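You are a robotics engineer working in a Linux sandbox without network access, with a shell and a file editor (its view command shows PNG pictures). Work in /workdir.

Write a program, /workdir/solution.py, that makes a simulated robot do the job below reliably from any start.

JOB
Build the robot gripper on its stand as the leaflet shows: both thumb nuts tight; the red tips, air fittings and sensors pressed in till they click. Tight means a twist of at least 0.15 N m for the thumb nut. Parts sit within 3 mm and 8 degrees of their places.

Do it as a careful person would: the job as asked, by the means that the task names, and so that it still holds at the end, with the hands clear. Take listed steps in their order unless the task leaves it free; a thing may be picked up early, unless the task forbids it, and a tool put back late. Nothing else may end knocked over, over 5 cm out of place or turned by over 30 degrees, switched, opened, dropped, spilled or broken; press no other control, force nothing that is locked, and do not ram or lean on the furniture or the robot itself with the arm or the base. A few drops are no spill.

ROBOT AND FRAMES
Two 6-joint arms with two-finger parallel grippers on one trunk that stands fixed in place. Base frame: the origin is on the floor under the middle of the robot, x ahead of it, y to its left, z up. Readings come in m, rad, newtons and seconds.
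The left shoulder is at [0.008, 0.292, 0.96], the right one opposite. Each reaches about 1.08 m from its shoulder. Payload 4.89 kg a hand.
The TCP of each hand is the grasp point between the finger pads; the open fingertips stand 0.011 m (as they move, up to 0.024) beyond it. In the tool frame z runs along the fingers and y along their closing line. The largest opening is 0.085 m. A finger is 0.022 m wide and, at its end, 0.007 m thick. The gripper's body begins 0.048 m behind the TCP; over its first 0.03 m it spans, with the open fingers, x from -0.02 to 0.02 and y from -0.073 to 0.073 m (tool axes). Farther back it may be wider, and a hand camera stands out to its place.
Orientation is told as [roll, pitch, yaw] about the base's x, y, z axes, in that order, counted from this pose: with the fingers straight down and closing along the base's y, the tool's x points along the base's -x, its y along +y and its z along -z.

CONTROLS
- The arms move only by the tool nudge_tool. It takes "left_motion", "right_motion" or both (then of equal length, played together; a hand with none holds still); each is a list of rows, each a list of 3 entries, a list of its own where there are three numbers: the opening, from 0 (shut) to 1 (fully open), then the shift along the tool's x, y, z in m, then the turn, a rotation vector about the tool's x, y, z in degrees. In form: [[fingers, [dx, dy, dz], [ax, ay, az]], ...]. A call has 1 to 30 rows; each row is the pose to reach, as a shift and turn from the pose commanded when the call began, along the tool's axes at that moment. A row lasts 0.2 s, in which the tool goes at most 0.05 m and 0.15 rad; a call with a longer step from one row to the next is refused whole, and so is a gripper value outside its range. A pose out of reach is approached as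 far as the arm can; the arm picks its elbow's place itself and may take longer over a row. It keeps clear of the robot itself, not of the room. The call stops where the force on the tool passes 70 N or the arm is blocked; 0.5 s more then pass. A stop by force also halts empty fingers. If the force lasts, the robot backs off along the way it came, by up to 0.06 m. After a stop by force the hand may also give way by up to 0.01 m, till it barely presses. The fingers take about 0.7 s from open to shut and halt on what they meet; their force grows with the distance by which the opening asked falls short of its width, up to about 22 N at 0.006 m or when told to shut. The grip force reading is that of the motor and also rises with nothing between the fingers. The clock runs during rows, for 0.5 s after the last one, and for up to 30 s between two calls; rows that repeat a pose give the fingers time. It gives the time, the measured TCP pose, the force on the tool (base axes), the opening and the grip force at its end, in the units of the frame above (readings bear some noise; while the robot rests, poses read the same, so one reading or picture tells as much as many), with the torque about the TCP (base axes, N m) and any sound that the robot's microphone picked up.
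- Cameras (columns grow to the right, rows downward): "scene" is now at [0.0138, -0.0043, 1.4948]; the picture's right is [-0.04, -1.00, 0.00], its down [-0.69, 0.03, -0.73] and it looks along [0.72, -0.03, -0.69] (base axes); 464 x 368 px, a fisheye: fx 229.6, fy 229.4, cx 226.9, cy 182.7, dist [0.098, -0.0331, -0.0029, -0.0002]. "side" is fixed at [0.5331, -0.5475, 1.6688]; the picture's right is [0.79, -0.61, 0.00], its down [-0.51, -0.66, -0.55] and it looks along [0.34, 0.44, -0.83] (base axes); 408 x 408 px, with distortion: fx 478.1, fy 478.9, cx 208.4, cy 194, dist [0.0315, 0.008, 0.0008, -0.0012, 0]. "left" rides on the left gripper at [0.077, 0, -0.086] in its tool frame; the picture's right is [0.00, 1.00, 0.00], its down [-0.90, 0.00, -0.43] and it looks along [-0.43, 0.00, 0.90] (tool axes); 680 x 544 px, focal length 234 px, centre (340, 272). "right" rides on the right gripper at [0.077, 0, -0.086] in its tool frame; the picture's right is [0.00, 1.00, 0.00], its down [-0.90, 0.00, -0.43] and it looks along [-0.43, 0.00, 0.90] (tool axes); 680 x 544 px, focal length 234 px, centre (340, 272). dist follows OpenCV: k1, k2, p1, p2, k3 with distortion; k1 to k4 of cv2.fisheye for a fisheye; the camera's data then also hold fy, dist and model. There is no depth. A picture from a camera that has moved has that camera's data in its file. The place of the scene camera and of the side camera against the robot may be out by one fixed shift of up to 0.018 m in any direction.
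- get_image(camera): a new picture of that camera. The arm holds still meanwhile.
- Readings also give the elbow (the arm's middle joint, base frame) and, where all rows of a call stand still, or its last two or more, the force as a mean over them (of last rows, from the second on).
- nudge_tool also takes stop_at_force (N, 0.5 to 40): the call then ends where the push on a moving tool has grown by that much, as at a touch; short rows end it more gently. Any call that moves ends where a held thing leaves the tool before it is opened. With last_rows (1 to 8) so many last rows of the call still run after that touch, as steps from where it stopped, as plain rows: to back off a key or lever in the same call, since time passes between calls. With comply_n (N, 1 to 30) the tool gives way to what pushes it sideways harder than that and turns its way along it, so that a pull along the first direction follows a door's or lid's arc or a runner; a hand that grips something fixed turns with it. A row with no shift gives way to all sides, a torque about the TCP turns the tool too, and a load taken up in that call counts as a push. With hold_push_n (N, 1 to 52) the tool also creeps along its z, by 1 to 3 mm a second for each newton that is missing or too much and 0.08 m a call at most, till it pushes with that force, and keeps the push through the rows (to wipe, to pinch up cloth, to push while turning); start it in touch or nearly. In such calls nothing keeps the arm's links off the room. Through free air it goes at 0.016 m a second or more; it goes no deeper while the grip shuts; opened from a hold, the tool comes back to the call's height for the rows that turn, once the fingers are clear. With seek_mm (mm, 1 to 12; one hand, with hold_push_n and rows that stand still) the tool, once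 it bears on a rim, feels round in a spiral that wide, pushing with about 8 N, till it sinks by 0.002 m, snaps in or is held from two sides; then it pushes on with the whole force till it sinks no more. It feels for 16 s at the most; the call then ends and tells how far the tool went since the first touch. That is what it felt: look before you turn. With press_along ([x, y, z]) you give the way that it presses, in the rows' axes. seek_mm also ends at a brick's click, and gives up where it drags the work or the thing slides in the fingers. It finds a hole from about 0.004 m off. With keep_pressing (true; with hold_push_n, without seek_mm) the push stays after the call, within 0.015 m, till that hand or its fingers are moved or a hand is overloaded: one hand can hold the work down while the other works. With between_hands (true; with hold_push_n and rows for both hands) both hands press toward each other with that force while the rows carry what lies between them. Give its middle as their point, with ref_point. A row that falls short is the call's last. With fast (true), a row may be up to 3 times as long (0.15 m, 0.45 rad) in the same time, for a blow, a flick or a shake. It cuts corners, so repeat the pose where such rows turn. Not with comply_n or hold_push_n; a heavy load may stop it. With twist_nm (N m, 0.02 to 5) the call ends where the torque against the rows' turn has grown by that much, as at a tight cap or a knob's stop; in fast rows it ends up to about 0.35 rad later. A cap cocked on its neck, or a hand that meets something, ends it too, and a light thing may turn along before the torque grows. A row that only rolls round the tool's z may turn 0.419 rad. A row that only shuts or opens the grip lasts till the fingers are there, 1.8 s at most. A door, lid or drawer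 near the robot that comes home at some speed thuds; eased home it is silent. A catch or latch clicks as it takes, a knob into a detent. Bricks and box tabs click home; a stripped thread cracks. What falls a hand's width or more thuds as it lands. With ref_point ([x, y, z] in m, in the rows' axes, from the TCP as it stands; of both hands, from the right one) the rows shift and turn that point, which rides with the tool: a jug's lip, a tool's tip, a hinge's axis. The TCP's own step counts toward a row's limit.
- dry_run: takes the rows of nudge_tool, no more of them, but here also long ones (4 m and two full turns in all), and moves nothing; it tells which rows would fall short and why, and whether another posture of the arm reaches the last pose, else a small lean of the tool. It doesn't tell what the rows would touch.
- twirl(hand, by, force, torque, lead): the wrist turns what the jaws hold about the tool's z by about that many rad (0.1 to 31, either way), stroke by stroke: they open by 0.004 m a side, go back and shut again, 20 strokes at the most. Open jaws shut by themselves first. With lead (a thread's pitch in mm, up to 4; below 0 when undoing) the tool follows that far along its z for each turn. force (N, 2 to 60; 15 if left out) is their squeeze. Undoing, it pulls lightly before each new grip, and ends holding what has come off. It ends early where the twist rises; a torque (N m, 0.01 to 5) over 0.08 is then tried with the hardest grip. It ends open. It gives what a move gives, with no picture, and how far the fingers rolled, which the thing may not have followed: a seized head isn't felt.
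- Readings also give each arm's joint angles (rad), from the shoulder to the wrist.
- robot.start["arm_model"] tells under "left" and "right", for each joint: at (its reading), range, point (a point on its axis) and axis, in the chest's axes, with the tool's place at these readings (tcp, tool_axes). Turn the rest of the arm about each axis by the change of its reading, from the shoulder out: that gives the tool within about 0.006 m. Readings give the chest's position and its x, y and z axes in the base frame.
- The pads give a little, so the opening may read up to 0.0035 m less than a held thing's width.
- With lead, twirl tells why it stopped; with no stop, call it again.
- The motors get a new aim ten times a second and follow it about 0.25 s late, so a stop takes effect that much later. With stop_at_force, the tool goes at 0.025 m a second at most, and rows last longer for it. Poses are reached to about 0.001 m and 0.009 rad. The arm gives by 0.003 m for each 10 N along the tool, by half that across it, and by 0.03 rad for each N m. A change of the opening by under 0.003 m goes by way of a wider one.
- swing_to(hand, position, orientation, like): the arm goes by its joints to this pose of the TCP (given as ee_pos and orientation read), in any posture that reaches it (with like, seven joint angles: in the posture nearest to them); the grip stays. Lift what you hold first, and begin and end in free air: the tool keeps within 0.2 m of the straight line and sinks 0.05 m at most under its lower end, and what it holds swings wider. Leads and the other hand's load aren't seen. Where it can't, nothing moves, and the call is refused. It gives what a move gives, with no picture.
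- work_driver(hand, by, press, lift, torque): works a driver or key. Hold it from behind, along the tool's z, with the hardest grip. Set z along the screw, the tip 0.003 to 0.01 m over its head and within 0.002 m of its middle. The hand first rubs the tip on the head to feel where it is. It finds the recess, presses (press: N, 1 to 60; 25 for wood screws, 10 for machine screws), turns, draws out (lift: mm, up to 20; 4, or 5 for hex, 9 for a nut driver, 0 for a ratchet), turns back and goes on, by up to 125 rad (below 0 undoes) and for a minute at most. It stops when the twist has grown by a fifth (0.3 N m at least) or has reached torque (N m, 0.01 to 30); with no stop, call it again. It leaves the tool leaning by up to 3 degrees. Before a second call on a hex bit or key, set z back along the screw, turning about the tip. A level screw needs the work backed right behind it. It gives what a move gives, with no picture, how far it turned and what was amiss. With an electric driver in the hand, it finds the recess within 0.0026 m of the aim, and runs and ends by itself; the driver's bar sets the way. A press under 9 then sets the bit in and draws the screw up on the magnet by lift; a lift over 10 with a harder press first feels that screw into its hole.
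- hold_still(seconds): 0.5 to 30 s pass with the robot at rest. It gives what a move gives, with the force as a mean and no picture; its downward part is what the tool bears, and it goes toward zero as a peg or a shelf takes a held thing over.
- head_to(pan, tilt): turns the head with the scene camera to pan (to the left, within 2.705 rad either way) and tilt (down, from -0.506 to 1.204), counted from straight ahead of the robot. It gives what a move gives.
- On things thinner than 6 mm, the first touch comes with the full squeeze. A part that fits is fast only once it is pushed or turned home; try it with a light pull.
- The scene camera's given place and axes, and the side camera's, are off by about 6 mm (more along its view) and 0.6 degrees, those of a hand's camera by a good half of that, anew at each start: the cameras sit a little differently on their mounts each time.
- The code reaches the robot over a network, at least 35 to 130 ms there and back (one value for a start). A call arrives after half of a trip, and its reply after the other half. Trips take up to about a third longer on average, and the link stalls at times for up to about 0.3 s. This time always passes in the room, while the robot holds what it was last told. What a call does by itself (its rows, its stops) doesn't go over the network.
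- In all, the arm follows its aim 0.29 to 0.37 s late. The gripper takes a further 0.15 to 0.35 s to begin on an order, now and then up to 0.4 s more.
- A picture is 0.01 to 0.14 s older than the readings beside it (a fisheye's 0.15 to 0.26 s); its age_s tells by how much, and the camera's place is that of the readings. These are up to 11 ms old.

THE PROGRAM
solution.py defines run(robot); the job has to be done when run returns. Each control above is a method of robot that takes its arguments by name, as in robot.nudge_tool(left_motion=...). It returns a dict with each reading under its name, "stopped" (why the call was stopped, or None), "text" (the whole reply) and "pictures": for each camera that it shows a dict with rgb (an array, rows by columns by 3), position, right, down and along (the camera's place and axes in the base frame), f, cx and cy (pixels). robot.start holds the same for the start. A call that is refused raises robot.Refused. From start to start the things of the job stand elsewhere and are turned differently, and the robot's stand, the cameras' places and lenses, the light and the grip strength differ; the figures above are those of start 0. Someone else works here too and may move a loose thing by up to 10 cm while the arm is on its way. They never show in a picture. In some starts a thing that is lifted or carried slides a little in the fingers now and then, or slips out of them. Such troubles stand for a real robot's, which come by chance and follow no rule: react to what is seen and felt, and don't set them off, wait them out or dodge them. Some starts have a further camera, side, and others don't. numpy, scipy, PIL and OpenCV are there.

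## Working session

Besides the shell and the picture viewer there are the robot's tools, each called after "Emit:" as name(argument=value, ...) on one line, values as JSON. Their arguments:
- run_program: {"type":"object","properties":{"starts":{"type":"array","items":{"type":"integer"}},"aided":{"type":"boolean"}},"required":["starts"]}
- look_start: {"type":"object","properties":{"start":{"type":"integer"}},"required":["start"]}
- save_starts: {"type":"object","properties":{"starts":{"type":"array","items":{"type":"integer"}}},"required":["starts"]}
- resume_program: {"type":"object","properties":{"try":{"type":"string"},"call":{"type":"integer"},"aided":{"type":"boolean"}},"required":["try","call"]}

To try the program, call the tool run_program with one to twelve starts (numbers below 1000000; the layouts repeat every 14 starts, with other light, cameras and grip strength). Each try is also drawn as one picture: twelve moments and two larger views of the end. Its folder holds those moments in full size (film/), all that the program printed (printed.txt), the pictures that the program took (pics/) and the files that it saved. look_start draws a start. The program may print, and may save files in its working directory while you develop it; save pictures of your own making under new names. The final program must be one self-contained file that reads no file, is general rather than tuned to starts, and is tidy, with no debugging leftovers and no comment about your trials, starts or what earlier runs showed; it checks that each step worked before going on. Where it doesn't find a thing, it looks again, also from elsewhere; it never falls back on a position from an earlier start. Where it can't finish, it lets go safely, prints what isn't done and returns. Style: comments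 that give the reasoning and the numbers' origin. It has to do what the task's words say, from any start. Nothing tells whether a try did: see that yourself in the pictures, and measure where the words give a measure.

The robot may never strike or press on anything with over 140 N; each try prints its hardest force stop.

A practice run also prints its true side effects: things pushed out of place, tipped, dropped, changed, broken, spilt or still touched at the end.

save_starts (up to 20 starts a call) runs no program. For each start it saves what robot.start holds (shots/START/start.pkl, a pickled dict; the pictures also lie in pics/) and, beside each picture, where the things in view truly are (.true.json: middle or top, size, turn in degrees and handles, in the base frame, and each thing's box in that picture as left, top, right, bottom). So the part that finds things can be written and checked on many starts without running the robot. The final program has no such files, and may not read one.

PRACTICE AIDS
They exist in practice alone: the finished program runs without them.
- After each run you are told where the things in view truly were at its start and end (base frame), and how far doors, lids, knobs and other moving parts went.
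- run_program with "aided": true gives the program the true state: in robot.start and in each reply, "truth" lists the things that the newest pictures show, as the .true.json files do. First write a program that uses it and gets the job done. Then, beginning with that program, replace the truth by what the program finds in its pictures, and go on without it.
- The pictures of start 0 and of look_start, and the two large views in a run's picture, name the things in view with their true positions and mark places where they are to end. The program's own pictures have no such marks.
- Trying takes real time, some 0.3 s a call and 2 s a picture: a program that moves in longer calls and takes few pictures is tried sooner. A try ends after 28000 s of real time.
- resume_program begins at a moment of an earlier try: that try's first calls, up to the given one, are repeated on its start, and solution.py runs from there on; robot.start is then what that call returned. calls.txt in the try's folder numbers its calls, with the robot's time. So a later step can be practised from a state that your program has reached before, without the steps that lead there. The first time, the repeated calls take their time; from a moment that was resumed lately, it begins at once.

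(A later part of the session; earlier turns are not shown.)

```bash
cd /workdir && cat src/p0_*.py src/p1_*.py
```

```text
import collections
import contextlib
import functools
import itertools
import math

import cv2
import numpy as np
from numpy.linalg import inv, norm
from scipy.spatial import ConvexHull
from scipy.spatial.transform import Rotation

MM = 1e-3
DEG = math.pi / 180
UP = np.array([0.0, 0.0, 1.0])
DOWN = np.diag([-1.0, 1.0, -1.0])   # the tool's axes at orientation [0, 0, 0]


class Trouble(Exception):
    """A step went wrong; the message says how."""


class NoWay(Trouble):
    """No clear way to a pose is known; nothing has moved."""


# ---------------------------------------------------------------- poses (4 x 4, metres)

def spin(w):
    return cv2.Rodrigues(np.asarray(w, float))[0]


def unspin(R):
    return Rotation.from_matrix(R[:3, :3]).as_rotvec()


def frame(R=np.eye(3), p=(0, 0, 0)):
    T = np.eye(4)
    T[:3, :3], T[:3, 3] = R, p
    return T


def flat(x, y, z, yaw=0.0):
    return frame(spin([0, 0, yaw]), (x, y, z))


def twist(v):
    return frame(spin(v[3:6]), v[:3])


def apply(T, X):
    return X @ T[:3, :3].T + T[:3, 3]


def shifted(T, d):
    return frame(T[:3, :3], T[:3, 3] + d)


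def raised(T, h):
    return shifted(T, h * UP)


def unit(v):
    return v / (norm(v, axis=-1, keepdims=True) + 1e-12)


def wrap(a):
    return (a + math.pi) % (2 * math.pi) - math.pi


def apart(A, B):
    """Distance and angle between two poses."""
    return norm(A[:3, 3] - B[:3, 3]), norm(unspin(A[:3, :3].T @ B[:3, :3]))


def tool_axes(yaw, lean=(0, 0)):
    """The tool turned by yaw, its fingers then swung from straight down toward lean (x, y; rad)."""
    return spin([lean[1], -lean[0], 0]) @ spin([0, 0, yaw]) @ DOWN


def yaw_and_lean(T):
    lean = unit(T[:2, 2]) * math.acos(np.clip(-T[2, 2], -1, 1))
    R = tool_axes(0, lean).T @ T[:3, :3]
    return math.atan2(-R[1, 0], R[0, 0]), lean


# ---------------------------------------------------------------- shapes (given in mm)

def rect(x0, x1, y0, y1):
    return np.array([[x0, y0], [x1, y0], [x1, y1], [x0, y1]], float)


def ngon(x, y, d, n=12):
    a = np.arange(n) * 2 * np.pi / n
    return np.stack([x + d / 2 * np.cos(a), y + d / 2 * np.sin(a)], 1)


def spaced(a, b, step):
    """Evenly spread points between a and b, about step apart."""
    a, b = np.asarray(a, float), np.asarray(b, float)
    n = max(1, round(norm(b - a) / step))
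    return a + np.multiply.outer((np.arange(n) + 0.5) / n, b - a)


def depth_in(planes, P):
    """Signed distance of points from convex solids (rows of 14 planes); short at corners."""
    return (P @ planes[..., :3].reshape(-1, 3).T - planes[..., 3].ravel()).reshape(len(P), -1, 14).max(2)


class Shape:
    """A thing made of upright prisms: its edges to fit, its coloured skin and its solids."""

    def __init__(self, step=1.5):
        self.step = step
        self.points, self.tangents = np.zeros((0, 3)), np.zeros((0, 3))
        self.skin, self.facing, self.paint = np.zeros((0, 3)), np.zeros((0, 3)), np.zeros(0, int)
        self.corners, self.planes = np.zeros((0, 3)), np.zeros((0, 14, 4))
        self.rounds = []

    def edge(self, P, T):
        self.points = np.vstack([self.points, P * MM])
        self.tangents = np.vstack([self.tangents, np.broadcast_to(T, P.shape)])
        return self

    def line(self, a, b):
        return self.edge(spaced(a, b, self.step), unit(np.subtract(b, a)))

    def loop(self, poly, z):
        for a, b in zip(poly, np.roll(poly, -1, 0)):
            self.line([*a, z], [*b, z])
        return self

    def ring(self, x, y, d, z):
        P = ngon(0, 0, d, max(12, round(np.pi * d / self.step)))
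        return self.edge(np.c_[P + [x, y], np.full(len(P), z)], unit(np.c_[-P[:, 1], P[:, 0], 0 * P[:, 0]]))

    def solid(self, corners):
        planes = np.unique(ConvexHull(corners * MM).equations.round(7), axis=0) * [1, 1, 1, -1]
        self.planes = np.concatenate([self.planes, np.resize(planes, (1, 14, 4))])
        self.corners = np.vstack([self.corners, corners * MM])
        return self

    def prism(self, poly, z0, z1, paint=None):
        self.solid(np.array([[*p, z] for p in poly for z in (z0, z1)]))
        if paint is not None:
            step = 2 * self.step
            lid = itertools.product(*(spaced(c.min(), c.max(), step) for c in poly.T))
            patches = [[*p, z, 0, 0, n] for p in lid for z, n in ((z0, -1), (z1, 1))
                       if cv2.pointPolygonTest(poly.astype(np.float32), p, True) > 0.7]
            for a, b in zip(poly, np.roll(poly, -1, 0)):
                patches += [[*p, z, *unit(b - a)[::-1] * [1, -1], 0]
                            for p in spaced(a, b, step) for z in spaced(z0, z1, step)]
            patches = np.array(patches)
            self.skin = np.vstack([self.skin, patches[:, :3] * MM])
            self.facing = np.vstack([self.facing, patches[:, 3:]])
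            self.paint = np.r_[self.paint, [paint] * len(patches)]
            bare = depth_in(self.planes, self.skin + self.facing * 0.2 * MM).min(1) > 0
            self.skin, self.facing, self.paint = self.skin[bare], self.facing[bare], self.paint[bare]
        return self

    def faint(self):
        """Edges that show too seldom or too vaguely to be fitted."""
        return Shape(self.step)

    def walls(self, poly, z0, z1):
        for p in poly:
            self.line([*p, z0], [*p, z1])
        return self.loop(poly, z0)

    def box(self, x0, x1, y0, y1, z0, z1, paint=None, sides=True):
        poly = rect(x0, x1, y0, y1)
        (self if sides else self.faint).walls(poly, z0, z1)
        return self.prism(poly, z0, z1, paint).loop(poly, z1)

    def rod(self, x, y, d, z0, z1, paint=None):
        self.rounds.append((x, y, d / 2, spaced(z0, z1, self.step)))
        return self.prism(ngon(x, y, d), z0, z1, paint).ring(x, y, d, z0).ring(x, y, d, z1)

    def solids_at(self, T):
        n = self.planes[..., :3] @ T[:3, :3].T
        return np.concatenate([n, (self.planes[..., 3] + n @ T[:3, 3])[..., None]], 2)

    def edges(self, eye):
        """Points and tangents of the edges seen from eye, with the outlines of round pieces."""
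        P, T = [self.points], [self.tangents]
        for x, y, r, z in self.rounds:
            d = eye[:2] / MM - [x, y]
            for side in (-1, 1):
                a = math.atan2(d[1], d[0]) + side * math.acos(r / max(r, norm(d)))
                P.append(np.c_[0 * z + x + r * math.cos(a), 0 * z + y + r * math.sin(a), z] * MM)
                T.append(np.tile(UP, (len(z), 1)))
        P, T = np.vstack(P), np.vstack(T)
        seen = ~hidden(self.planes, P, eye)
        return P[seen], T[seen]


def hidden(planes, P, eye):
    """Whether a solid lies between each point and the eye. The solids are shrunk by 0.25 mm so
    that a point on a face that is turned to the eye counts as seen."""
    normals, offsets = planes[..., :3].reshape(-1, 3), planes[..., 3].ravel() - 0.25 * MM
    a = (P @ normals.T - offsets).reshape(len(P), len(planes), 14)
    b = (normals @ eye - offsets).reshape(1, len(planes), 14)
    t = a / np.where(a == b, 1e-9, a - b)
    enters = np.where(a > 0, np.where(b > 0, 2, t), 0).max(2)
    leaves = np.where((a <= 0) & (b > 0), t, 1).min(2)
    return (enters < leaves).any(1)


def onto(solids, points):
    """The points, each lifted to the top of the solids that stand over it."""
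    top = points[..., 2]
    for planes in solids:
        slopes = np.where(np.abs(planes[:, 2]) < 1e-6, 1e-6, planes[:, 2])
        z = (planes[:, 3] - points[..., :2] @ planes[:, :2].T) / slopes
        high, low = z[..., slopes > 0].min(-1), z[..., slopes < 0].max(-1)
        top = np.where(high > low, np.maximum(top, high), top)
    return np.concatenate([points[..., :2], top[..., None]], -1)


# ---------------------------------------------------------------- the things of the job
# All sizes are in mm, measured from close pictures. Edges are rounded, so the heights of the
# drawn edges lie a little under the full heights.

TABLE_Z = 0.74
METAL, DARK, RED, BLUE, YELLOW, TABLE = range(6)


def stand_shape():
    """Its frame: origin on the table under its middle, x along the studs, y toward the leaflet."""
    s = Shape(2.5).box(-84.3, 84.3, -54.4, 54.4, 0, 9.4, sides=False)
    s.box(-57.6, 57.6, -27.65, 27.65, 9.4, 29.5, sides=False)
    s.faint.loop(rect(-45, 45, -48, -36), 10).loop(rect(-39, 39, -44.5, -39.5), 10)     # a label and its print
    for a in (-1, 1):
        s.ring(22 * a, 0, 11.05, 29.5).rod(47 * a, 0, 5.75, 29.5, 102.2)
        for b in (-1, 1):
            s.ring(76 * a, 46 * b, 8.75, 13).ring(76 * a, 46 * b, 4.2, 13)
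    return s


def leaflet_shape():
    """The leaflet on its easel; origin in the middle of its lower edge."""
    s = Shape(8).solid(np.array([[x, y, z] for x in (-210, 210)
                                 for y, z in ((0, 0), (144, 267), (192, 267), (192, 0))]))
    face = np.array([[-210, 0, 2], [210, 0, 2], [210, 143, 267], [-210, 143, 267]])
    for a, b in zip(face, np.roll(face, -1, 0)):
        s.line(a, b)
    return s


def strip_shape():
    """The black strip with six holes, which the job doesn't need."""
    s = Shape(3).box(-110, 110, -20, 20, 0, 16.6, DARK, sides=False)
    for x, d in zip(range(-90, 91, 36), (10.6, 10.6, 8.4, 8.4, 12.6, 12.6)):
        s.ring(x, 0, d, 16.6)
    return s


def adapter_shape():
    s = Shape(2.2).box(-57.7, 57.7, -27.9, 27.9, 0, 13.2, BLUE, sides=False)
    for a in (-1, 1):
        s.ring(47 * a, 0, 6.4, 13.2).ring(22 * a, 0, 10, 13.2)
    return s


def housing_shape():
    s = Shape(2.2).box(-87.5, 87.5, -27.8, 27.8, 0, 17.5, METAL, sides=False).rod(0, 0, 5.6, 17.5, 35)
    pocket = np.array([(35.4, -21.8), (35.4, -8.2), (13, -8.2), (13, 8.2), (35.4, 8.2), (35.4, 21.8)])
    for poly in (rect(-57.6, 57.6, -27.8, 27.8), np.vstack([pocket, -pocket])):
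        s.loop(poly, 29.3).faint.walls(poly, 17.5, 29.3)
    for a in (-1, 1):
        for wall in ((-57.6, 57.6, 21.8, 27.8), (35.4, 57.6, -21.8, 21.8), (13, 35.4, -8.2, 8.2)):
            s.prism(a * rect(*wall), 17.5, 29.3, METAL)
        s.ring(47 * a, 0, 6.6, 29.3)
        for y, outer, inner in ((13.9, 20.7, 11.9), (-13.9, 16.7, 7.1)):    # yellow port, blue port
            s.ring(74.7 * a, y * a, outer, 17.6).ring(74.7 * a, y * a, inner, 17.6)
    return s


def cover_shape():
    s = Shape(2.2).box(-57.5, 57.5, -27.6, 27.6, 0, 7.2, DARK)
    for a, z in itertools.product((-1, 1), (0, 7.2)):
        s.ring(47 * a, 0, 6.6, z).loop(a * rect(6.8, 31.4, 8.5, 21.6), z)
    return s.ring(0, 0, 12.3, 0).ring(0, 0, 12.3, 7.2)


def turned_shape(*pieces, bore=None):
    """A round part from its pieces (diameter, top, paint), bottom up."""
    s, bottom = Shape(1.3), 0
    for d, top, paint in pieces:
        s.rod(0, 0, d, bottom, top, paint)
        bottom = top
    return s.ring(0, 0, bore, bottom).ring(0, 0, bore, 0) if bore else s


STAND, LEAFLET = stand_shape(), leaflet_shape()
# The table and the wall behind it, in the stand's frame.
ROOM = Shape(8).box(-429, 429, -263.5, 333, -40, 0, sides=False).prism(rect(-2000, 2000, 335, 600), -700, 2000)
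UNSEEN = Shape().prism(rect(-429, 429, -263, 333), 0, 62)       # where parts may stand, till that is known
OVER_STAND = Shape().prism(rect(-84, 84, -54, 54), 0, 500)
IDLE_HAND = Shape().prism(rect(-130, 130, -130, 130), -320, 30)     # a hand and its wrist, tool frame


def faces(width, z0, z1, breadth=0, angle=90, middle=(0, 0), cost=0.0):
    """A pair of faces to grip, width apart along the direction angle; round ones have no breadth.
    Their own frame has its y across them."""
    return [(width, (z0, z1), breadth, flat(middle[0] * MM, middle[1] * MM, 0, (angle - 90) * DEG), cost)]


def block(x, y, dx, dy, z0, z1):
    """The grips on a block. Those across its corners serve only to fetch it from the edge of reach."""
    across = math.atan2(dy, dx) / DEG
    return (faces(dy, z0, z1, dx - 2, 90, (x, y)) + faces(dx, z0, z1, dy - 2, 0, (x, y), 0.3)
            + [faces(math.hypot(dx, dy) - 1, z0, z1, 0, a, (x, y), 4.0)[0] for a in (across, -across)])


def ends(height, size, x=0, y=0):
    """The grip on a part's top and underside, on a patch of this size."""
    return [(height, (-size / 2, size / 2), size, frame(spin([90 * DEG, 0, 0]), np.array([x, y, height / 2]) * MM), 0.3)]


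DIRECTIONS = Rotation.random(300, 0).apply(UP)


class Kind:
    """A kind of part. Its frame: origin in the middle of its underside, z up as it is mounted.
    ways: how many turns about z leave it the same (0: all); reversible: the same upside down;
    free: how high over its underside the fingertips must stay for it to go home;
    spare: further faces, by which it can be got out of an awkward place."""

    def __init__(self, name, count, shape, ways, faces, free, spare=(), reversible=False):
        self.name, self.count, self.shape, self.ways = name, count, shape, ways
        self.faces, self.free, self.spare, self.reversible = faces, free * MM, spare, reversible
        self.paint = np.bincount(shape.paint, minlength=5) / len(shape.paint)
        self.middle = shape.skin.mean(0)        # near enough to its centre of mass
        self.size = np.ptp(shape.corners, axis=0).max()
        self.balls = np.pad(np.vstack([shape.corners, shape.skin[::len(shape.skin) // 60]]), ((0, 0), (0, 1)))
        self.rests = self.find_rests()

    def lying(self, R):
        """The pose with these axes in which it touches a table, its middle over the origin."""
        return frame(R, np.r_[-(R @ self.middle)[:2], -(self.shape.corners @ R[2]).min()])

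    def uprightness(self, T):
        return abs(T[2, 2]) if self.reversible else T[2, 2]

    def find_rests(self):
        """Poses in which it can lie on a table, upright first: on those faces of its hull from
        which it would have to be tipped by 8 degrees or more."""
        hull, rests = ConvexHull(self.shape.corners), []
        for normal in sorted(np.unique(hull.equations[:, :3].round(6), axis=0), key=lambda n: n[2]):
            twins = [normal * [a, a, b] for a in ((1, -1) if self.ways == 2 else (1,))
                     for b in ((1, -1) if self.reversible else (1,))]
            if any(abs(n[2] + T[2, 2]) < 0.02 if self.ways == 0 else n @ T[2, :3] < -0.99 for n in twins for T in rests):
                continue
            T = self.lying(Rotation.align_vectors([-UP], [normal])[0].as_matrix())
            P = apply(T, self.shape.corners)
            foot = cv2.convexHull((P[P[:, 2] < 0.3 * MM, :2] / MM).astype(np.float32))
            if cv2.pointPolygonTest(foot, (0, 0), True) * MM > math.tan(8 * DEG) * apply(T, self.middle)[2]:
                rests.append(T)
        return rests

    def tilts(self, rest):
        """Poses on an edge from which it falls into this rest: 15 degrees short of balancing."""
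        axis = unit(np.cross(UP, rest[:3, 2])) if abs(rest[2, 2]) < 0.98 else rest[:3, 1]
        for quarter in range(4):
            hinge = spin(90 * DEG * quarter * UP) @ axis
            poses = [self.lying(spin(tilt * DEG * hinge) @ rest[:3, :3]) for tilt in range(0, 90, 5)]
            balanced = np.argmax(np.r_[np.diff([apply(T, self.middle)[2] for T in poses]), 0] <= 0)
            if balanced > 4:
                yield poses[balanced - 3]

    def outlines(self):
        """For each of DIRECTIONS, 48 of the edge points that are seen from there, with their tangents."""
        seen = [np.hstack(self.shape.edges(self.middle + 0.25 * d)) for d in DIRECTIONS]
        return np.array([E[np.linspace(0, len(E) - 1, 48).astype(int)] for E in seen], np.float32)

    def turns(self):
        """The turns that leave it the same; those of a round part 15 degrees apart."""
        turns = np.array([flat(0, 0, 0, a) for a in np.arange(0, 359, 360 / (self.ways or 24)) * DEG])
        flip = frame(np.diag([1, -1, -1]), [0, 0, self.shape.corners[:, 2].max()])
        return np.concatenate([turns, turns @ flip]) if self.reversible else turns


DOWEL = Kind("dowel", 2, turned_shape((9.9, 26.8, METAL)), 0, faces(10, 1, 27), 17, ends(28, 7), reversible=True)
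ADAPTER = Kind("adapter plate", 1, adapter_shape(), 2, faces(56, 1, 13, 16), 2,
               faces(56, 1, 13, 60) + ends(14, 20, 0, 16), reversible=True)
HOUSING = Kind("housing", 1, housing_shape(), 2, faces(56, 6, 29, 16), 6, faces(56, 1, 29, 60) + ends(30, 14, 0, 20))
PINION = Kind("pinion", 1, turned_shape((18.6, 10.2, YELLOW), (11, 19.7, YELLOW), bore=5.9), 0,
              faces(12, 11, 20) + faces(17.5, 1, 10, cost=0.3), 13, ends(20, 8))
RACK = Kind("rack", 2, Shape().box(-31.7, 31.7, -5.8, 6.5, 0, 11, METAL).box(11, 27.3, -5.8, 6.5, 11, 32.6, METAL), 1,
            block(19.1, 0.3, 16.3, 13, 12, 33), 14,
            faces(13, 1, 11, 50, 90, (0, 0.3)) + faces(64, 1, 11, 11, 0) + ends(34, 12, 19.1) + ends(11.5, 12, -5))
COVER = Kind("cover plate", 1, cover_shape(), 2, faces(56, 1, 7, 16), 1.2, faces(56, 1, 7, 60) + ends(8, 20, 0, 16))
COLLAR = Kind("collar", 2, turned_shape((15.8, 8.4, DARK), bore=6.6), 0, faces(16, 1, 8), 1.5, ends(9, 11), reversible=True)
NUT = Kind("thumb nut", 2, turned_shape((16, 4.6, YELLOW), (21.4, 17.1, YELLOW), bore=5.8), 0,
           faces(21.2, 6, 17), 8.5, ends(18, 12))
FINGER = Kind("finger", 2, Shape().box(-12, 12, -17, 16.7, 0, 17.5, METAL).box(-4.9, 4.9, -17, -0.8, 17.5, 58.6, METAL), 1,
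              block(0, -8.8, 10, 16.4, 24, 52), 24, block(0, 0, 24, 34, 1, 17)[:2] + ends(60, 9, 0, -8.8))
TIP = Kind("red tip", 2, Shape().box(-8.2, 8.2, -11.2, 11.2, 0, 20.3, RED).loop(rect(-5.2, 5.2, -8.4, 8.4), 0), 2,
           block(0, 0, 17, 23, 3, 20), 3, ends(22, 14))
SENSOR = Kind("sensor", 2, turned_shape((11.3, 18, METAL), (16, 22, METAL), (12.4, 35.3, METAL), (13.2, 46.3, YELLOW)), 0,
              faces(14, 27, 47), 27, faces(11.5, 1, 18) + ends(48, 8))
FITTING = Kind("air fitting", 2, turned_shape((7.1, 12.5, YELLOW), (13.2, 21.7, METAL), (13, 32.8, DARK),
                                              (13.8, 36.9, BLUE), bore=4.9), 0, faces(13.8, 22, 37), 22, ends(38, 6))
KINDS = [DOWEL, ADAPTER, HOUSING, PINION, RACK, COVER, COLLAR, NUT, FINGER, TIP, SENSOR, FITTING]
STRIP = Kind("strip", 1, strip_shape(), 2, [], 0)
STRIP.rests = STRIP.rests[:1]
RISE = 12 * MM      # the cover plate starts on a rest this high
RISER = Shape().box(-49, 49, -11, 11, 0, 2).box(-42, -34, -21, 21, 0, 12).box(34, 42, -21, 21, 0, 12)
```

```bash
cd /workdir && cat src/p2_*.py src/p3_*.py
```

```text
# ---------------------------------------------------------------- pictures

# The hand camera in the tool's frame, as the robot's description gives it: 25.4 degrees toward
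# the fingers. Its axes are the picture's right, down and along.
CAMERA = frame(spin([-0.3487, -0.3505, 1.5428]), [0.077, 0, -0.086])
# Spread of a camera's true mount (shift, turn) and focal length about the given ones.
MOUNT_SPREAD = np.array([5 * MM] * 3 + [0.01] * 3 + [0.003])
# Mean and spread of log(red / green), log(green / blue) and log(green), less the table's.
COLOURS = [(TABLE, (0, 0, 0), (0.016, 0.03, 0.12)), (TABLE, (0, 0.02, -0.25), (0.025, 0.04, 0.15)),   # lit, shaded
           (METAL, (-0.08, -0.14, 0.05), (0.025, 0.06, 0.28)),      # a top mirrors the ceiling,
           (METAL, (-0.02, 0.01, -0.48), (0.025, 0.05, 0.14)),      # a side the table
           (DARK, (-0.08, -0.16, -0.8), (0.03, 0.05, 0.2)), (DARK, (-0.03, 0, -1.4), (0.05, 0.1, 0.3)),
           (RED, (1.05, 0, -1.4), (0.25, 0.12, 0.4)), (BLUE, (-0.41, -0.6, -0.6), (0.1, 0.12, 0.35)),
           (YELLOW, (0.18, 0.85, -0.45), (0.07, 0.28, 0.45))]


class Lens:
    """A hand's camera: its data, and the correction that calibration finds for them."""

    def __init__(self, picture):
        self.f = picture["f"]
        self.centre = np.array([picture["cx"], picture["cy"]]) - 0.5
        self.size = np.array(picture["rgb"].shape[1::-1])
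        self.fix = np.zeros(7)
        self.table = None       # the table's colour in its last picture


class Sight:
    """The geometry of a hand camera's picture from one pose of the tool."""

    def __init__(self, lens, tool):
        self.lens, self.tool = lens, tool

    def pose(self):
        return self.tool @ CAMERA @ twist(self.lens.fix)

    def eye(self):
        return self.pose()[:3, 3]

    def project(self, X):
        C = self.pose()
        c = (X - C[:3, 3]) @ C[:3, :3]
        return c[..., :2] / np.maximum(c[..., 2:], MM) * self.lens.f * (1 + self.lens.fix[6]) + self.lens.centre

    def shows(self, uv):
        """Whether pixels lie in the picture and clear of the open fingers, which fill its lower
        corners from 43 px under its middle on and leave a gap 150 px wide."""
        u, v = np.moveaxis(uv - self.lens.centre, -1, 0)
        return (np.abs(uv - self.lens.size / 2) < self.lens.size / 2 - 4).all(-1) \
            & ((v < 36) | ((np.abs(u) < 66) & (v < 150)))


def sample(image, uv):
    flat_uv = uv.reshape(-1, uv.shape[-2], 2).astype(np.float32)
    values = cv2.remap(image, flat_uv, None, cv2.INTER_LINEAR, borderMode=cv2.BORDER_REPLICATE)
    return values.reshape(uv.shape[:-1] + image.shape[2:])


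def ridges(tone):
    """The edges of a picture, each with a strength of up to 1. Their directions are doubled, so
    that it doesn't matter on which side an edge is brighter."""
    doubled = ((cv2.Sobel(tone, -1, 1, 0, scale=1 / 8) + 1j * cv2.Sobel(tone, -1, 0, 1, scale=1 / 8)) ** 2).sum(2)
    doubled /= np.abs(doubled) + 0.04
    return cv2.GaussianBlur(np.dstack([doubled.real, doubled.imag]).astype(np.float32), (0, 0), 0.8)


class View(Sight):
    """A picture of a hand camera."""

    def __init__(self, lens, tool, rgb):
        super().__init__(lens, tool)
        self.rgb = rgb
        # The square root makes the grain about equally strong in dark and in bright places.
        self.tone = cv2.GaussianBlur(np.sqrt(rgb.astype(np.float32) + 4), (0, 0), 0.6)
        self.ridges = ridges(self.tone)

    def read_colours(self, table):
        """How well each pixel fits each paint (0 to 255). Colours count against that of the points
        table, which takes out the light and the camera's cast."""
        logs = np.log(cv2.GaussianBlur(self.rgb.astype(np.float32), (0, 0), 0.7) + 8)
        uv = self.project(table)
        if self.shows(uv).sum() > 20:
            self.lens.table = np.median(sample(logs, uv[self.shows(uv)]), axis=0)
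        red, green, blue = cv2.split(logs - self.lens.table)
        colour, odds = (red - green, green - blue, green), np.full((6,) + green.shape, 1e-7, np.float32)
        for paint, mean, spread in COLOURS:
            near = 1 / (1 + sum(((c - m) / s) ** 2 for c, m, s in zip(colour, mean, spread)) / 6)
            odds[paint] += (near * near) ** 2 * np.sqrt(near) / math.prod(spread) ** 0.6
        self.paints = cv2.merge(list((odds / odds.sum(0) * 255).astype(np.uint8)))

    def outline(self, shape, T, cover=None):
        """The thing's edge points that this picture shows (own frame), their pixels and normals."""
        P, tangents = shape.edges(apply(inv(T), self.eye()))
        X = apply(T, P)
        uv = self.project(X)
        along = unit(self.project(X + tangents @ T[:3, :3].T * 1e-4) - uv)
        keep = self.shows(uv)
        if cover is not None and len(cover):
            keep &= ~hidden(cover, X, self.eye())
        return P[keep], uv[keep], along[keep, ::-1] * [-1, 1]

    def nearest_edge(self, uv, normal, reach):
        """For each pixel, how far along its normal the next clear edge lies, and a weight."""
        steps = np.arange(-reach - 1, reach + 1.01, 0.5)
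        line = uv[:, None] + steps[:, None] * normal[:, None]
        aside = (normal[:, ::-1] * [1, -1])[:, None]
        profile = sum(sample(self.tone, line + k * aside) for k in (-1, 0, 1)) / 3
        slope, steps = norm(profile[:, 2:] - profile[:, :-2], axis=2), steps[2:-2]
        before, here, after = slope[:, :-2], slope[:, 1:-1], slope[:, 2:]
        merit = ((here >= before) & (here >= after)) * here / (here + 0.6) * np.exp(-0.5 * (steps / reach) ** 2)
        best = np.arange(len(uv)), merit.argmax(1)
        a, b, c = before[best], here[best], after[best]
        offset = steps[best[1]] + 0.25 * (a - c) / np.minimum(a - 2 * b + c, -1e-6)
        return offset, (merit[best] > 0) * b ** 2 / (b ** 2 + 0.3 ** 2)


def scan(shape, pose_of, steps, counts, views, cover=None):
    """Tries a grid of the numbers x, so many steps either way from 0, for the one that lays the
    edges of shape at pose_of(x) best on those of the pictures."""
    grid = np.array(list(itertools.product(*(range(-n, n + 1) for n in counts))))
    score = -1e-3 * norm(grid, axis=1)
    for view in views:
        P, uv, normal = (A[::len(A) // 100 | 1] for A in view.outline(shape, pose_of(np.zeros(len(steps))), cover))
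        if len(P):
            moves = np.array([view.project(apply(pose_of(d), P)) - uv for d in np.diag(steps)])
            doubled = np.c_[normal[:, 0] ** 2 - normal[:, 1] ** 2, 2 * normal.prod(1)]
            score += (sample(view.ridges, uv + np.tensordot(grid, moves, 1)) * doubled).sum(2).mean(1)
    return grid[score.argmax()] * steps


def fit(shape, pose_of, start, spread, views, reaches, cover=None):
    """Moves the numbers x till the edges of shape at pose_of(x) lie on edges of the pictures
    (Gauss-Newton, strays weighted down). spread says how far x may be from start, reaches how
    many pixels each round searches. Returns x and the share of the edges that were found."""
    start, spread = np.array(start, float), np.array(spread, float)
    x, found = start.copy(), 0.0
    for reach in reaches:
        T, matches = pose_of(x), []
        for view in views:
            P, uv, normal = view.outline(shape, T, cover)
            if len(P):
                offset, weight = view.nearest_edge(uv, normal, reach)
                matches.append((view, P, uv + offset[:, None] * normal, normal, weight))
        if not matches:
            return x, 0.0

        def misfit(y):
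            Ty = pose_of(y)
            return np.concatenate([((v.project(apply(Ty, P)) - uv) * n).sum(1) for v, P, uv, n, _ in matches])

        weight, error = np.concatenate([m[4] for m in matches]), misfit(x)
        J = np.stack([(misfit(x + d) - error) / d.sum() for d in np.diag(spread * 1e-4)], 1)
        left = error
        for _ in range(6):
            w = weight / (1 + (left / max(0.4, reach / 4)) ** 2)
            step = np.linalg.solve(J.T @ (w[:, None] * J) + np.diag(spread ** -2),
                                   (start - x) / spread ** 2 - J.T @ (w * error))
            left = error + J @ step
        x, found = x + step, np.mean(weight * np.exp(-left ** 2))
    pose_of(x)
    return x, found


def fit_stand(start, views, reaches, height_spread=1e-5):
    """The stand's x, y, z and yaw. The cameras' mounts are fitted along with them."""
    lenses = list({id(v.lens): v.lens for v in views}.values())

    def pose_of(x):
        for lens, fix in zip(lenses, x[4:].reshape(-1, 7)):
            lens.fix = fix
        return flat(*x[:4])

    x, found = fit(STAND, pose_of, np.concatenate([start] + [lens.fix for lens in lenses]),
                   np.r_[0.02, 0.02, height_spread, 0.1, np.tile(MOUNT_SPREAD, len(lenses))], views, reaches)
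    return x[:4], found


def stand_guesses(view, count=4):
    """Places where the outlines of the stand's base and block, each seen square from above at
    its own height, best match the picture's edges."""
    cell, corner = 3 * MM, np.array([0.3, -0.6])
    grid = corner + np.moveaxis(np.mgrid[:330, :400], 0, -1) * cell
    fields = []
    for z in (9.4 * MM, 29.5 * MM):
        uv = view.project(np.dstack([grid, np.full(grid.shape[:2], TABLE_Z + z)]))
        fields.append((z, cv2.split(ridges(sample(view.tone, uv)) * view.shows(uv)[..., None])))
    best, turn = np.zeros(grid.shape[:2]), np.zeros(grid.shape[:2])
    for yaw in np.arange(-180, 0, 3) * DEG:
        score = 1.0
        for z, field in fields:
            level = np.abs(STAND.points[:, 2] - z) < MM
            P, T = (A[level] @ spin([0, 0, yaw]).T for A in (STAND.points, STAND.tangents))
            kernel = np.zeros((71, 71), complex)
            np.add.at(kernel, tuple(np.round(P[:, :2] / cell + 35).astype(int).T), -(T[:, 1] + 1j * T[:, 0]) ** 2 / len(P))
            score = score * np.maximum(0, cv2.filter2D(field[0], -1, kernel.real) + cv2.filter2D(field[1], -1, kernel.imag))
        turn[score > best] = yaw
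        best = np.maximum(best, score)
    guesses = []
    for _ in range(count):
        at = np.unravel_index(best.argmax(), best.shape)
        guesses.append(np.r_[grid[at], TABLE_Z, turn[at]])
        best[norm(grid - grid[at], axis=2) < 15 * MM] = 0
    return guesses


# ---------------------------------------------------------------- finding parts

class Thing:
    """A part, with its pose as last seen or felt. It isn't sure if it lies askew or on something else."""

    def __init__(self, kind, pose, sure=True):
        self.kind, self.pose, self.sure = kind, pose, sure
        self.match, self.mounted = 1.0, False
        self.dbg = ()

    def middle(self):
        return apply(self.pose, self.kind.middle)

    def solids(self):
        return self.kind.shape.solids_at(self.pose)

    def upright(self):
        return self.kind.uprightness(self.pose) > 0.98

    def confirm(self, views, cover):
        """How well the pictures show it about where it is thought to be. Its pose stays unless they
        put it 1.5 mm or more aside: a single picture misjudges rounded edges by up to 1 mm."""
        seen = settle(Thing(self.kind, self.pose), views, cover)
        moves = norm(apply(seen.pose, self.kind.shape.corners) - apply(self.pose, self.kind.shape.corners), axis=1)
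        self.match = seen.match
        self.dbg = (seen.match, (seen.middle() - self.middle()) / MM, apart(seen.pose, self.pose)[1] / DEG)
        if seen.match > 0.45 and moves.max() > 1.5 * MM:
            self.pose = seen.pose
        return seen.match

    def refit(self, views, cover, shifts, turns, reaches=(6, 4, 3, 2, 2)):
        """Fits its whole pose, which may be out by these shifts (mm) and turns (degrees) in its own axes."""
        start = self.pose
        x, self.match = fit(self.kind.shape, lambda x: start @ twist(x), np.zeros(6),
                            np.r_[np.multiply(shifts, MM), np.multiply(turns, DEG)], views, reaches, cover)
        self.dbg = (self.match, x[:3] / MM, x[3:] / DEG)
        if self.match > 0.45:
            self.pose = start @ twist(x)
        return self.match > 0.45

    def overlaps(self, solids):
        """Whether a good share of it would lie inside these solids."""
        return len(solids) and (depth_in(solids, apply(self.pose, self.kind.shape.skin[::3])).min(1) < -MM).mean() > 0.06


def occupancy(views, points, blind):
    """For a grid of points, how surely something stands at each: it must look unlike the table
    from all sides, and two pictures must show it. Also the mean paints seen there."""
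    total, logs, paints, count = 1e-6, 0, 0, 0
    for view in views:
        uv, coarse = view.project(points), points[::4, ::4]
        behind = hidden(blind, coarse.reshape(-1, 3), view.eye()).reshape(coarse.shape[:2])
        weight = view.shows(uv) * np.exp(-((points - view.eye()) ** 2).sum(2) / 0.3 ** 2)
        weight *= cv2.resize(behind.astype(np.float32), weight.shape[::-1]) < 0.5
        seen = sample(view.paints, uv) / 255
        total, count = total + weight, count + (weight > 0.02)
        logs, paints = logs + weight * np.log(1.03 - seen[..., TABLE]), paints + weight[..., None] * seen
    return np.exp(logs / total) * (count >= 2), paints / total[..., None]


def best_views(views, point, cover, count):
    """The nearest pictures that show a point, from directions as different as may be."""
    above = point + [[0, 0, 0.005], [0, 0, 0.03]]
    worth = np.array([v.shows(v.project(above)).all() / norm(v.eye() - point) ** 2
                      * (1 - 0.45 * hidden(cover, above, v.eye()).sum()) for v in views])
    directions, chosen = unit(np.array([v.eye() - point for v in views])), []
    while len(chosen) < count and worth.max() > 1.0:
        chosen.append(worth.argmax())
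        worth = worth * (1 - np.exp((directions @ directions[chosen[-1]] - 1) / 0.04))
    return [views[i] for i in chosen]


def paint_evidence(shape, poses, views, every=1):
    """For each pose, how well the pictures show the paints of the faces that are turned to them:
    -0.4 where they show something else, 0.6 where all agrees; and the area that this covers."""
    P, facing, paint = shape.skin[::every], shape.facing[::every], shape.paint[::every]
    X = P @ poses[:, :3, :3].transpose(0, 2, 1) + poses[:, None, :3, 3]
    facing = facing @ poses[:, :3, :3].transpose(0, 2, 1)
    total, area = 0, 1e-6
    for view in views:
        uv = view.project(X)
        weight = np.maximum(0, (unit(view.eye() - X) * facing).sum(2) - 0.15) * view.shows(uv)
        if len(poses) == 1:
            weight = weight * ~hidden(shape.planes, P, apply(inv(poses[0]), view.eye()))
        u, v = np.moveaxis(np.clip(np.round(uv), 0, view.lens.size - 1).astype(int), -1, 0)
        total, area = total + (weight * (view.paints[v, u, paint] / 255 - 0.4)).sum(1), area + weight.sum(1)
    return total / area, area * every * shape.step ** 2 / len(views)


def settle(thing, views, cover, leeway=0.004):
    """Fits a part's place on the surface it lies on, within leeway of where it is thought to be.
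    thing.match becomes the share of its edges that were found."""
    pivot = flat(*thing.middle())
    lying = inv(pivot) @ thing.pose
    turns = not (thing.kind.ways == 0 and abs(thing.pose[2, 2]) > 0.98)

    def pose_of(x):
        return pivot @ flat(x[0], x[1], 0, x[2]) @ lying

    shift = max(MM, leeway / 5)
    x = scan(thing.kind.shape, pose_of, [shift, shift, min(4 * DEG, 2.5 * shift / thing.kind.size)],
             [round(leeway / shift)] * 2 + [4 * turns], views, cover)
    x, thing.match = fit(thing.kind.shape, pose_of, x, [0.003, 0.003, 0.1 if turns else 1e-5], views, (3, 2, 2), cover)
    thing.pose = pose_of(x)
    return thing


def identify(point, kinds, views, cover):
    """The part that best explains what the pictures show round a point of the surface, or None.
    Every way in which each kind can lie is tried by its colours, the best ones by their edges."""
    guesses = []
    for kind in kinds:
        step = max(0.003, kind.size / 22)
        shifts = [(x, y, 0) for x in range(-2, 3) for y in range(-2, 3) if x * x + y * y < 8]
        for rest, lift in itertools.product(kind.rests, (0, RISE) if kind is COVER else (0,)):
            standing = abs(rest[2, 2]) > 0.98
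            span = 1 if standing and kind.ways == 0 else 180 if standing and kind.ways == 2 else 360
            turns = np.array([flat(*point + lift * UP, a * DEG) @ rest for a in range(0, span, 15 if kind.size < 0.1 else 8)])
            poses = np.repeat(turns, len(shifts), 0)
            poses[:, :3, 3] += np.tile(shifts, (len(turns), 1)) * step
            evidence, area = paint_evidence(kind.shape, poses, views[:3], len(kind.shape.skin) // 90 | 1)
            scores = (evidence * np.sqrt(area)).reshape(len(turns), -1) * (1.3 if rest is kind.rests[0] else 1)
            for _ in range(min(3 if rest is kind.rests[0] else 1, len(turns))):
                turn, shift = np.unravel_index(scores.argmax(), scores.shape)
                guesses.append((scores.max(), Thing(kind, poses[turn * len(shifts) + shift]), step))
                scores[np.arange(turn - 1, turn + 2) % len(turns)] = -99

    def rated(thing, step):
        settle(thing, views, cover, 1.3 * step)
        evidence, area = (a[0] for a in paint_evidence(thing.kind.shape, thing.pose[None], views))
        score = (thing.match - 0.4 + 0.4 * evidence + 0.05 * (abs(thing.pose[2, 2]) > 0.98)) * area ** 0.3
        thing.dbg = (round(float(thing.match), 2), round(float(evidence), 2))
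        DBG.append((round(float(score), 2), thing.kind.name, thing.pose[2, :3].round(1).tolist(), *thing.dbg))
        # A part shows over half of its edges and most of its paints; other things seldom both.
        return score * (thing.match > 0.45 and thing.match + evidence / 2 > 0.65 and not thing.overlaps(cover)), thing

    found = [rated(thing, step) for score, thing, step in sorted(guesses, key=lambda g: -g[0])[:10] if score > 0]
    for score, thing in sorted(found, key=lambda f: -f[0])[:2]:
        if score > 0 and abs(thing.pose[2, 2]) < 0.98:      # the colours hardly tell which way a fallen part points
            pivot = flat(*thing.middle())
            found.append(rated(Thing(thing.kind, pivot @ flat(0, 0, 0, math.pi) @ inv(pivot) @ thing.pose), 0.004))
    score, best = max(found, key=lambda f: f[0], default=(0, None))
    return settle(best, views, cover) if score > 0 else None


def edge_evidence(kind, poses, views, fields):
    """For each pose, how well the part's edges lie along those of the fields, one for each picture."""
    R, t, total = poses[:, :3, :3].astype(np.float32), poses[:, None, :3, 3].astype(np.float32), 0
    for view, field in zip(views, fields):
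        outline = kind.outlines[((((view.eye() - t) @ R)[:, 0] - kind.middle) @ DIRECTIONS.T).argmax(1)]
        X = outline[..., :3] @ R.transpose(0, 2, 1) + t
        uv = view.project(X)
        u, v = np.moveaxis(view.project(X + MM * outline[..., 3:] @ R.transpose(0, 2, 1)) - uv, -1, 0)
        ridge = sample(field, uv)
        total = total + ((ridge[..., 0] * (v * v - u * u) - 2 * ridge[..., 1] * u * v) / (u * u + v * v + 0.02)).mean(1)
    return total / len(views)


def strange_edges(view, kind, known, cover):
    """The picture's edges, less those of the known (shape, pose) and of the hand. For a coloured
    kind the rims of its colours count half: knurls and teeth have edges all over."""
    open_view = view.shows(np.dstack(np.meshgrid(*map(np.arange, view.lens.size)))).astype(np.uint8)[..., None]
    field = view.ridges * open_view
    for shape, pose in known:
        for u, v in np.vstack([view.outline(s, pose, cover)[1] for s in (shape, shape.faint)]).round().astype(int):
            cv2.circle(field, (u, v), 2, (0, 0), -1)
    if kind.paint[METAL] > 0.1:
        return field
    colour = cv2.GaussianBlur(view.paints[..., kind.paint.argmax()].astype(np.float32) / 100, (0, 0), 0.8)
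    return (field + ridges(np.dstack([colour, colour])) * open_view) / 2


def hunt(kind, views, fields, ground, spots, cover):
    """Likely poses of a part that lies in any way on anything, each as (worth, Thing). ground is a
    grid of points on top of all that is known; the part's middle is sought over spots. Poses are
    drawn by chance and let down onto the ground, the best ones improved in ever smaller steps."""
    rng, tries = np.random.default_rng(0), 4000 + 20 * len(spots)
    axes = inv(np.array([ground[0, 1] - ground[0, 0], ground[1, 0] - ground[0, 0]])[:, :2])
    heights, probes = ground[..., 2].astype(np.float32), kind.balls[:, :3] - kind.middle

    def turned(R, spread):
        return Rotation.from_rotvec(rng.normal(size=(len(R), 3)) * spread).as_matrix() @ R

    def let_down(R, middles, leeway):
        P = probes @ R.transpose(0, 2, 1)
        z = (sample(heights, (P[..., :2] + middles[:, None, :2] - ground[0, 0, :2]) @ axes) - P[..., 2]).max(1)
        poses = np.tile(np.eye(4), (len(R), 1, 1))
        poses[:, :3, :3] = R
        poses[:, :3, 3] = np.c_[middles[:, :2], np.clip(middles[:, 2], z - leeway, z + leeway)] - R @ kind.middle
        return poses

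    def rate(R, middles, leeway, blur):
        soft = [cv2.GaussianBlur(field, (0, 0), blur) * math.hypot(1, blur) for field in fields]
        lots = [let_down(R[i:i + 5000], middles[i:i + 5000], leeway) for i in range(0, len(R), 5000)]
        return np.concatenate(lots), np.concatenate([
            edge_evidence(kind, T, views, soft) + 0.4 * paint_evidence(kind.shape, T, views, len(kind.shape.skin) // 40 | 1)[0]
            for T in lots])

    R = turned(np.array(kind.rests)[rng.integers(len(kind.rests), size=tries), :3, :3], [0, 0, 9])
    R = turned(R, np.outer(rng.choice([0, 0.4], tries), [1, 1, 0]))       # half of them lean
    poses, scores = rate(R, spots[rng.integers(len(spots), size=tries)], 0, 2.5)
    for share, step, blur in ((1, 4, 2.5), (0.7, 3, 2), (0.5, 2.5, 1.5), (0.25, 2, 1.5), (0.15, 1.5, 1), (0.1, 1, 0.7), (0.05, 0.6, 0.5)):
        poses = poses[np.argsort(-scores)]
        R, middles = poses[:, :3, :3], poses[:, :3, 3] + poses[:, :3, :3] @ kind.middle
        cells = np.c_[middles / (6 * MM), 2 * R[:, :, 2], 1.5 * R[:, :, 0] * (kind.ways > 0)].round()
        keep = np.sort(np.unique(cells, axis=0, return_index=True)[1])[:5 + int(share * tries / 200)]   # no two alike
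        steps = np.tile(np.linspace(0, 1.4 * step * MM, 40), len(keep))[:, None]
        poses, scores = rate(turned(np.repeat(R[keep], 40, 0), steps / (kind.size / 2)),
                             np.repeat(middles[keep], 40, 0) + rng.normal(size=(len(steps), 3)) * steps, 2.5 * MM, blur)
        best = scores.reshape(-1, 40).argmax(1) + 40 * np.arange(len(keep))
        poses, scores = poses[best], scores[best]
    found = []
    for i in np.argsort(-scores)[:4]:
        thing = Thing(kind, poses[i], sure=False)
        thing.refit(views, cover, (2, 2, 2), (5, 5, 5 if kind.ways else 1e-3), (2, 2))
        # A match counts for less where most of the part would be out of sight.
        shown = np.mean([len(v.outline(kind.shape, thing.pose, cover)[0]) / len(kind.shape.edges(apply(inv(thing.pose), v.eye()))[0])
                         for v in views])
        found.append((scores[i] + thing.match * min(1, shown / 0.55), thing))
    return found


DBG = []


def detect(views, points, blind, known, wanted):
    """The wanted parts (a list of kinds) that the pictures show over a grid of points (2 mm apart)
    of the table. blind hides the table; known is all that is known to stand on it. The big parts
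    go first; then sensors and fittings by their caps, since their stems mirror the table."""
    found, cover = [], known
    low = occupancy(views, points + 6 * MM * UP, blind)
    rounds = [([k for k in wanted if k.size > 0.1], 6 * MM, None, 8, 0.55), ([SENSOR], 44 * MM, YELLOW, 1.5, 0.55),
              ([FITTING], 36 * MM, BLUE, 1.5, 0.4), ([k for k in wanted if k.size < 0.1], 6 * MM, None, 2, 0.2)]

    def sought(kinds):      # a poor match may yet be bettered
        return [k for k in dict.fromkeys(kinds) if sum(t.kind is k and t.match > 0.58 for t in found) < wanted.count(k)]

    for kinds, height, cap, blur, least in rounds:
        if not sought(kinds):
            continue
        filled, paints = low if cap is None else occupancy(views, points + height * UP, blind)
        filled = filled * (1 if cap is None else paints[..., cap])
        tried, fresh = np.zeros(filled.shape, bool), cover
        for _ in range(12 + 3 * len(kinds)):
            for solid, z in itertools.product(fresh, (2 * MM, 12 * MM, height)):
                filled[(points @ solid[:, :3].T + z * solid[:, 2] - solid[:, 3]).max(2) < 5 * MM] = 0
            peaks, fresh = cv2.GaussianBlur(filled, (0, 0), blur) * ~tried, []
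            if not sought(kinds) or peaks.max() < least:
                break
            # From the peak to the middle of the blob round it.
            at = points[np.unravel_index(peaks.argmax(), peaks.shape)]
            tried |= norm(points - at, axis=2) < (4 + 4.5 * blur) * MM
            blobs = cv2.connectedComponents((peaks > 0.55 * peaks.max()).astype(np.uint8))[1]
            blob = (blobs == blobs.flat[peaks.argmax()]) & (norm(points - at, axis=2) < 25 * blur * MM)
            middle, seen = points[blob].mean(0), np.average(paints[blob], 0, filled[blob] + 1e-6)
            likely = [k for k in sought(kinds) if seen @ np.r_[k.paint > 0.08, 0] > 0.15]
            for seed in [middle] + [at] * int(norm(at - middle) > 4 * MM):
                near = best_views(views, seed, cover, 4)
                DBG.clear()
                thing = identify(seed, likely, near, cover) if len(near) > 1 else None
                if VERBOSE: print(cap, seed, round(peaks.max(), 2), len(near), sorted(DBG, reverse=True)[:2])
                if thing:
                    thing.dbg += (round(float(peaks.max()), 2),)
                    # What was taken for a small part may turn out to be a piece of this one.
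                    fresh = thing.solids()
                    found = [t for t in found if not t.overlaps(fresh)] + [thing]
                    for poorer in sorted((t for t in found if t.kind is thing.kind), key=lambda t: -t.match)[wanted.count(thing.kind):]:
                        found.remove(poorer)
                    cover = np.concatenate([known] + [t.solids() for t in found])
                    break
    return found


VERBOSE = False


def place_leaflet(views, start):
    """The leaflet's pose; it is loose, and may stand some centimetres from start. Its rim is where
    white, which holds more blue than table or wall, begins: printed lines have white on both sides."""
    rim, along = LEAFLET.points[::2], LEAFLET.tangents[::2]
    inward = LEAFLET.points.mean(0) - rim
    inward = unit(inward - along * (inward * along).sum(1, keepdims=True))
    blues = [np.log(view.rgb[..., 2].astype(np.float32) + 8) for view in views]

    def contrast(poses):
        total = 0
        for view, blue in zip(views, blues):
            inner, outer = (view.project(P @ poses[:, :3, :3].transpose(0, 2, 1) + poses[:, None, :3, 3])
                            for P in (rim + 4 * MM * inward, rim - 4 * MM * inward))
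            total += (np.clip(sample(blue, inner) - sample(blue, outer), -0.15, 0.15) * view.shows(outer)).sum(1)
        return total

    for ranges in (((102, 6), (36, 4), (7.5, 1.5)), ((6, 2), (4, 1), (1.5, 0.5))):     # mm, mm, degrees: span and step
        poses = np.array([start @ flat(x * MM, y * MM, 0, a * DEG)
                          for x, y, a in itertools.product(*(np.arange(-span, span + 0.1, step) for span, step in ranges))])
        start = poses[contrast(poses).argmax()]
    x, _ = fit(LEAFLET, lambda x: start @ flat(x[0], x[1], 0, x[2]), np.zeros(3), [0.002, 0.002, 0.01], views, (3, 2))
    return start @ flat(x[0], x[1], 0, x[2])
```

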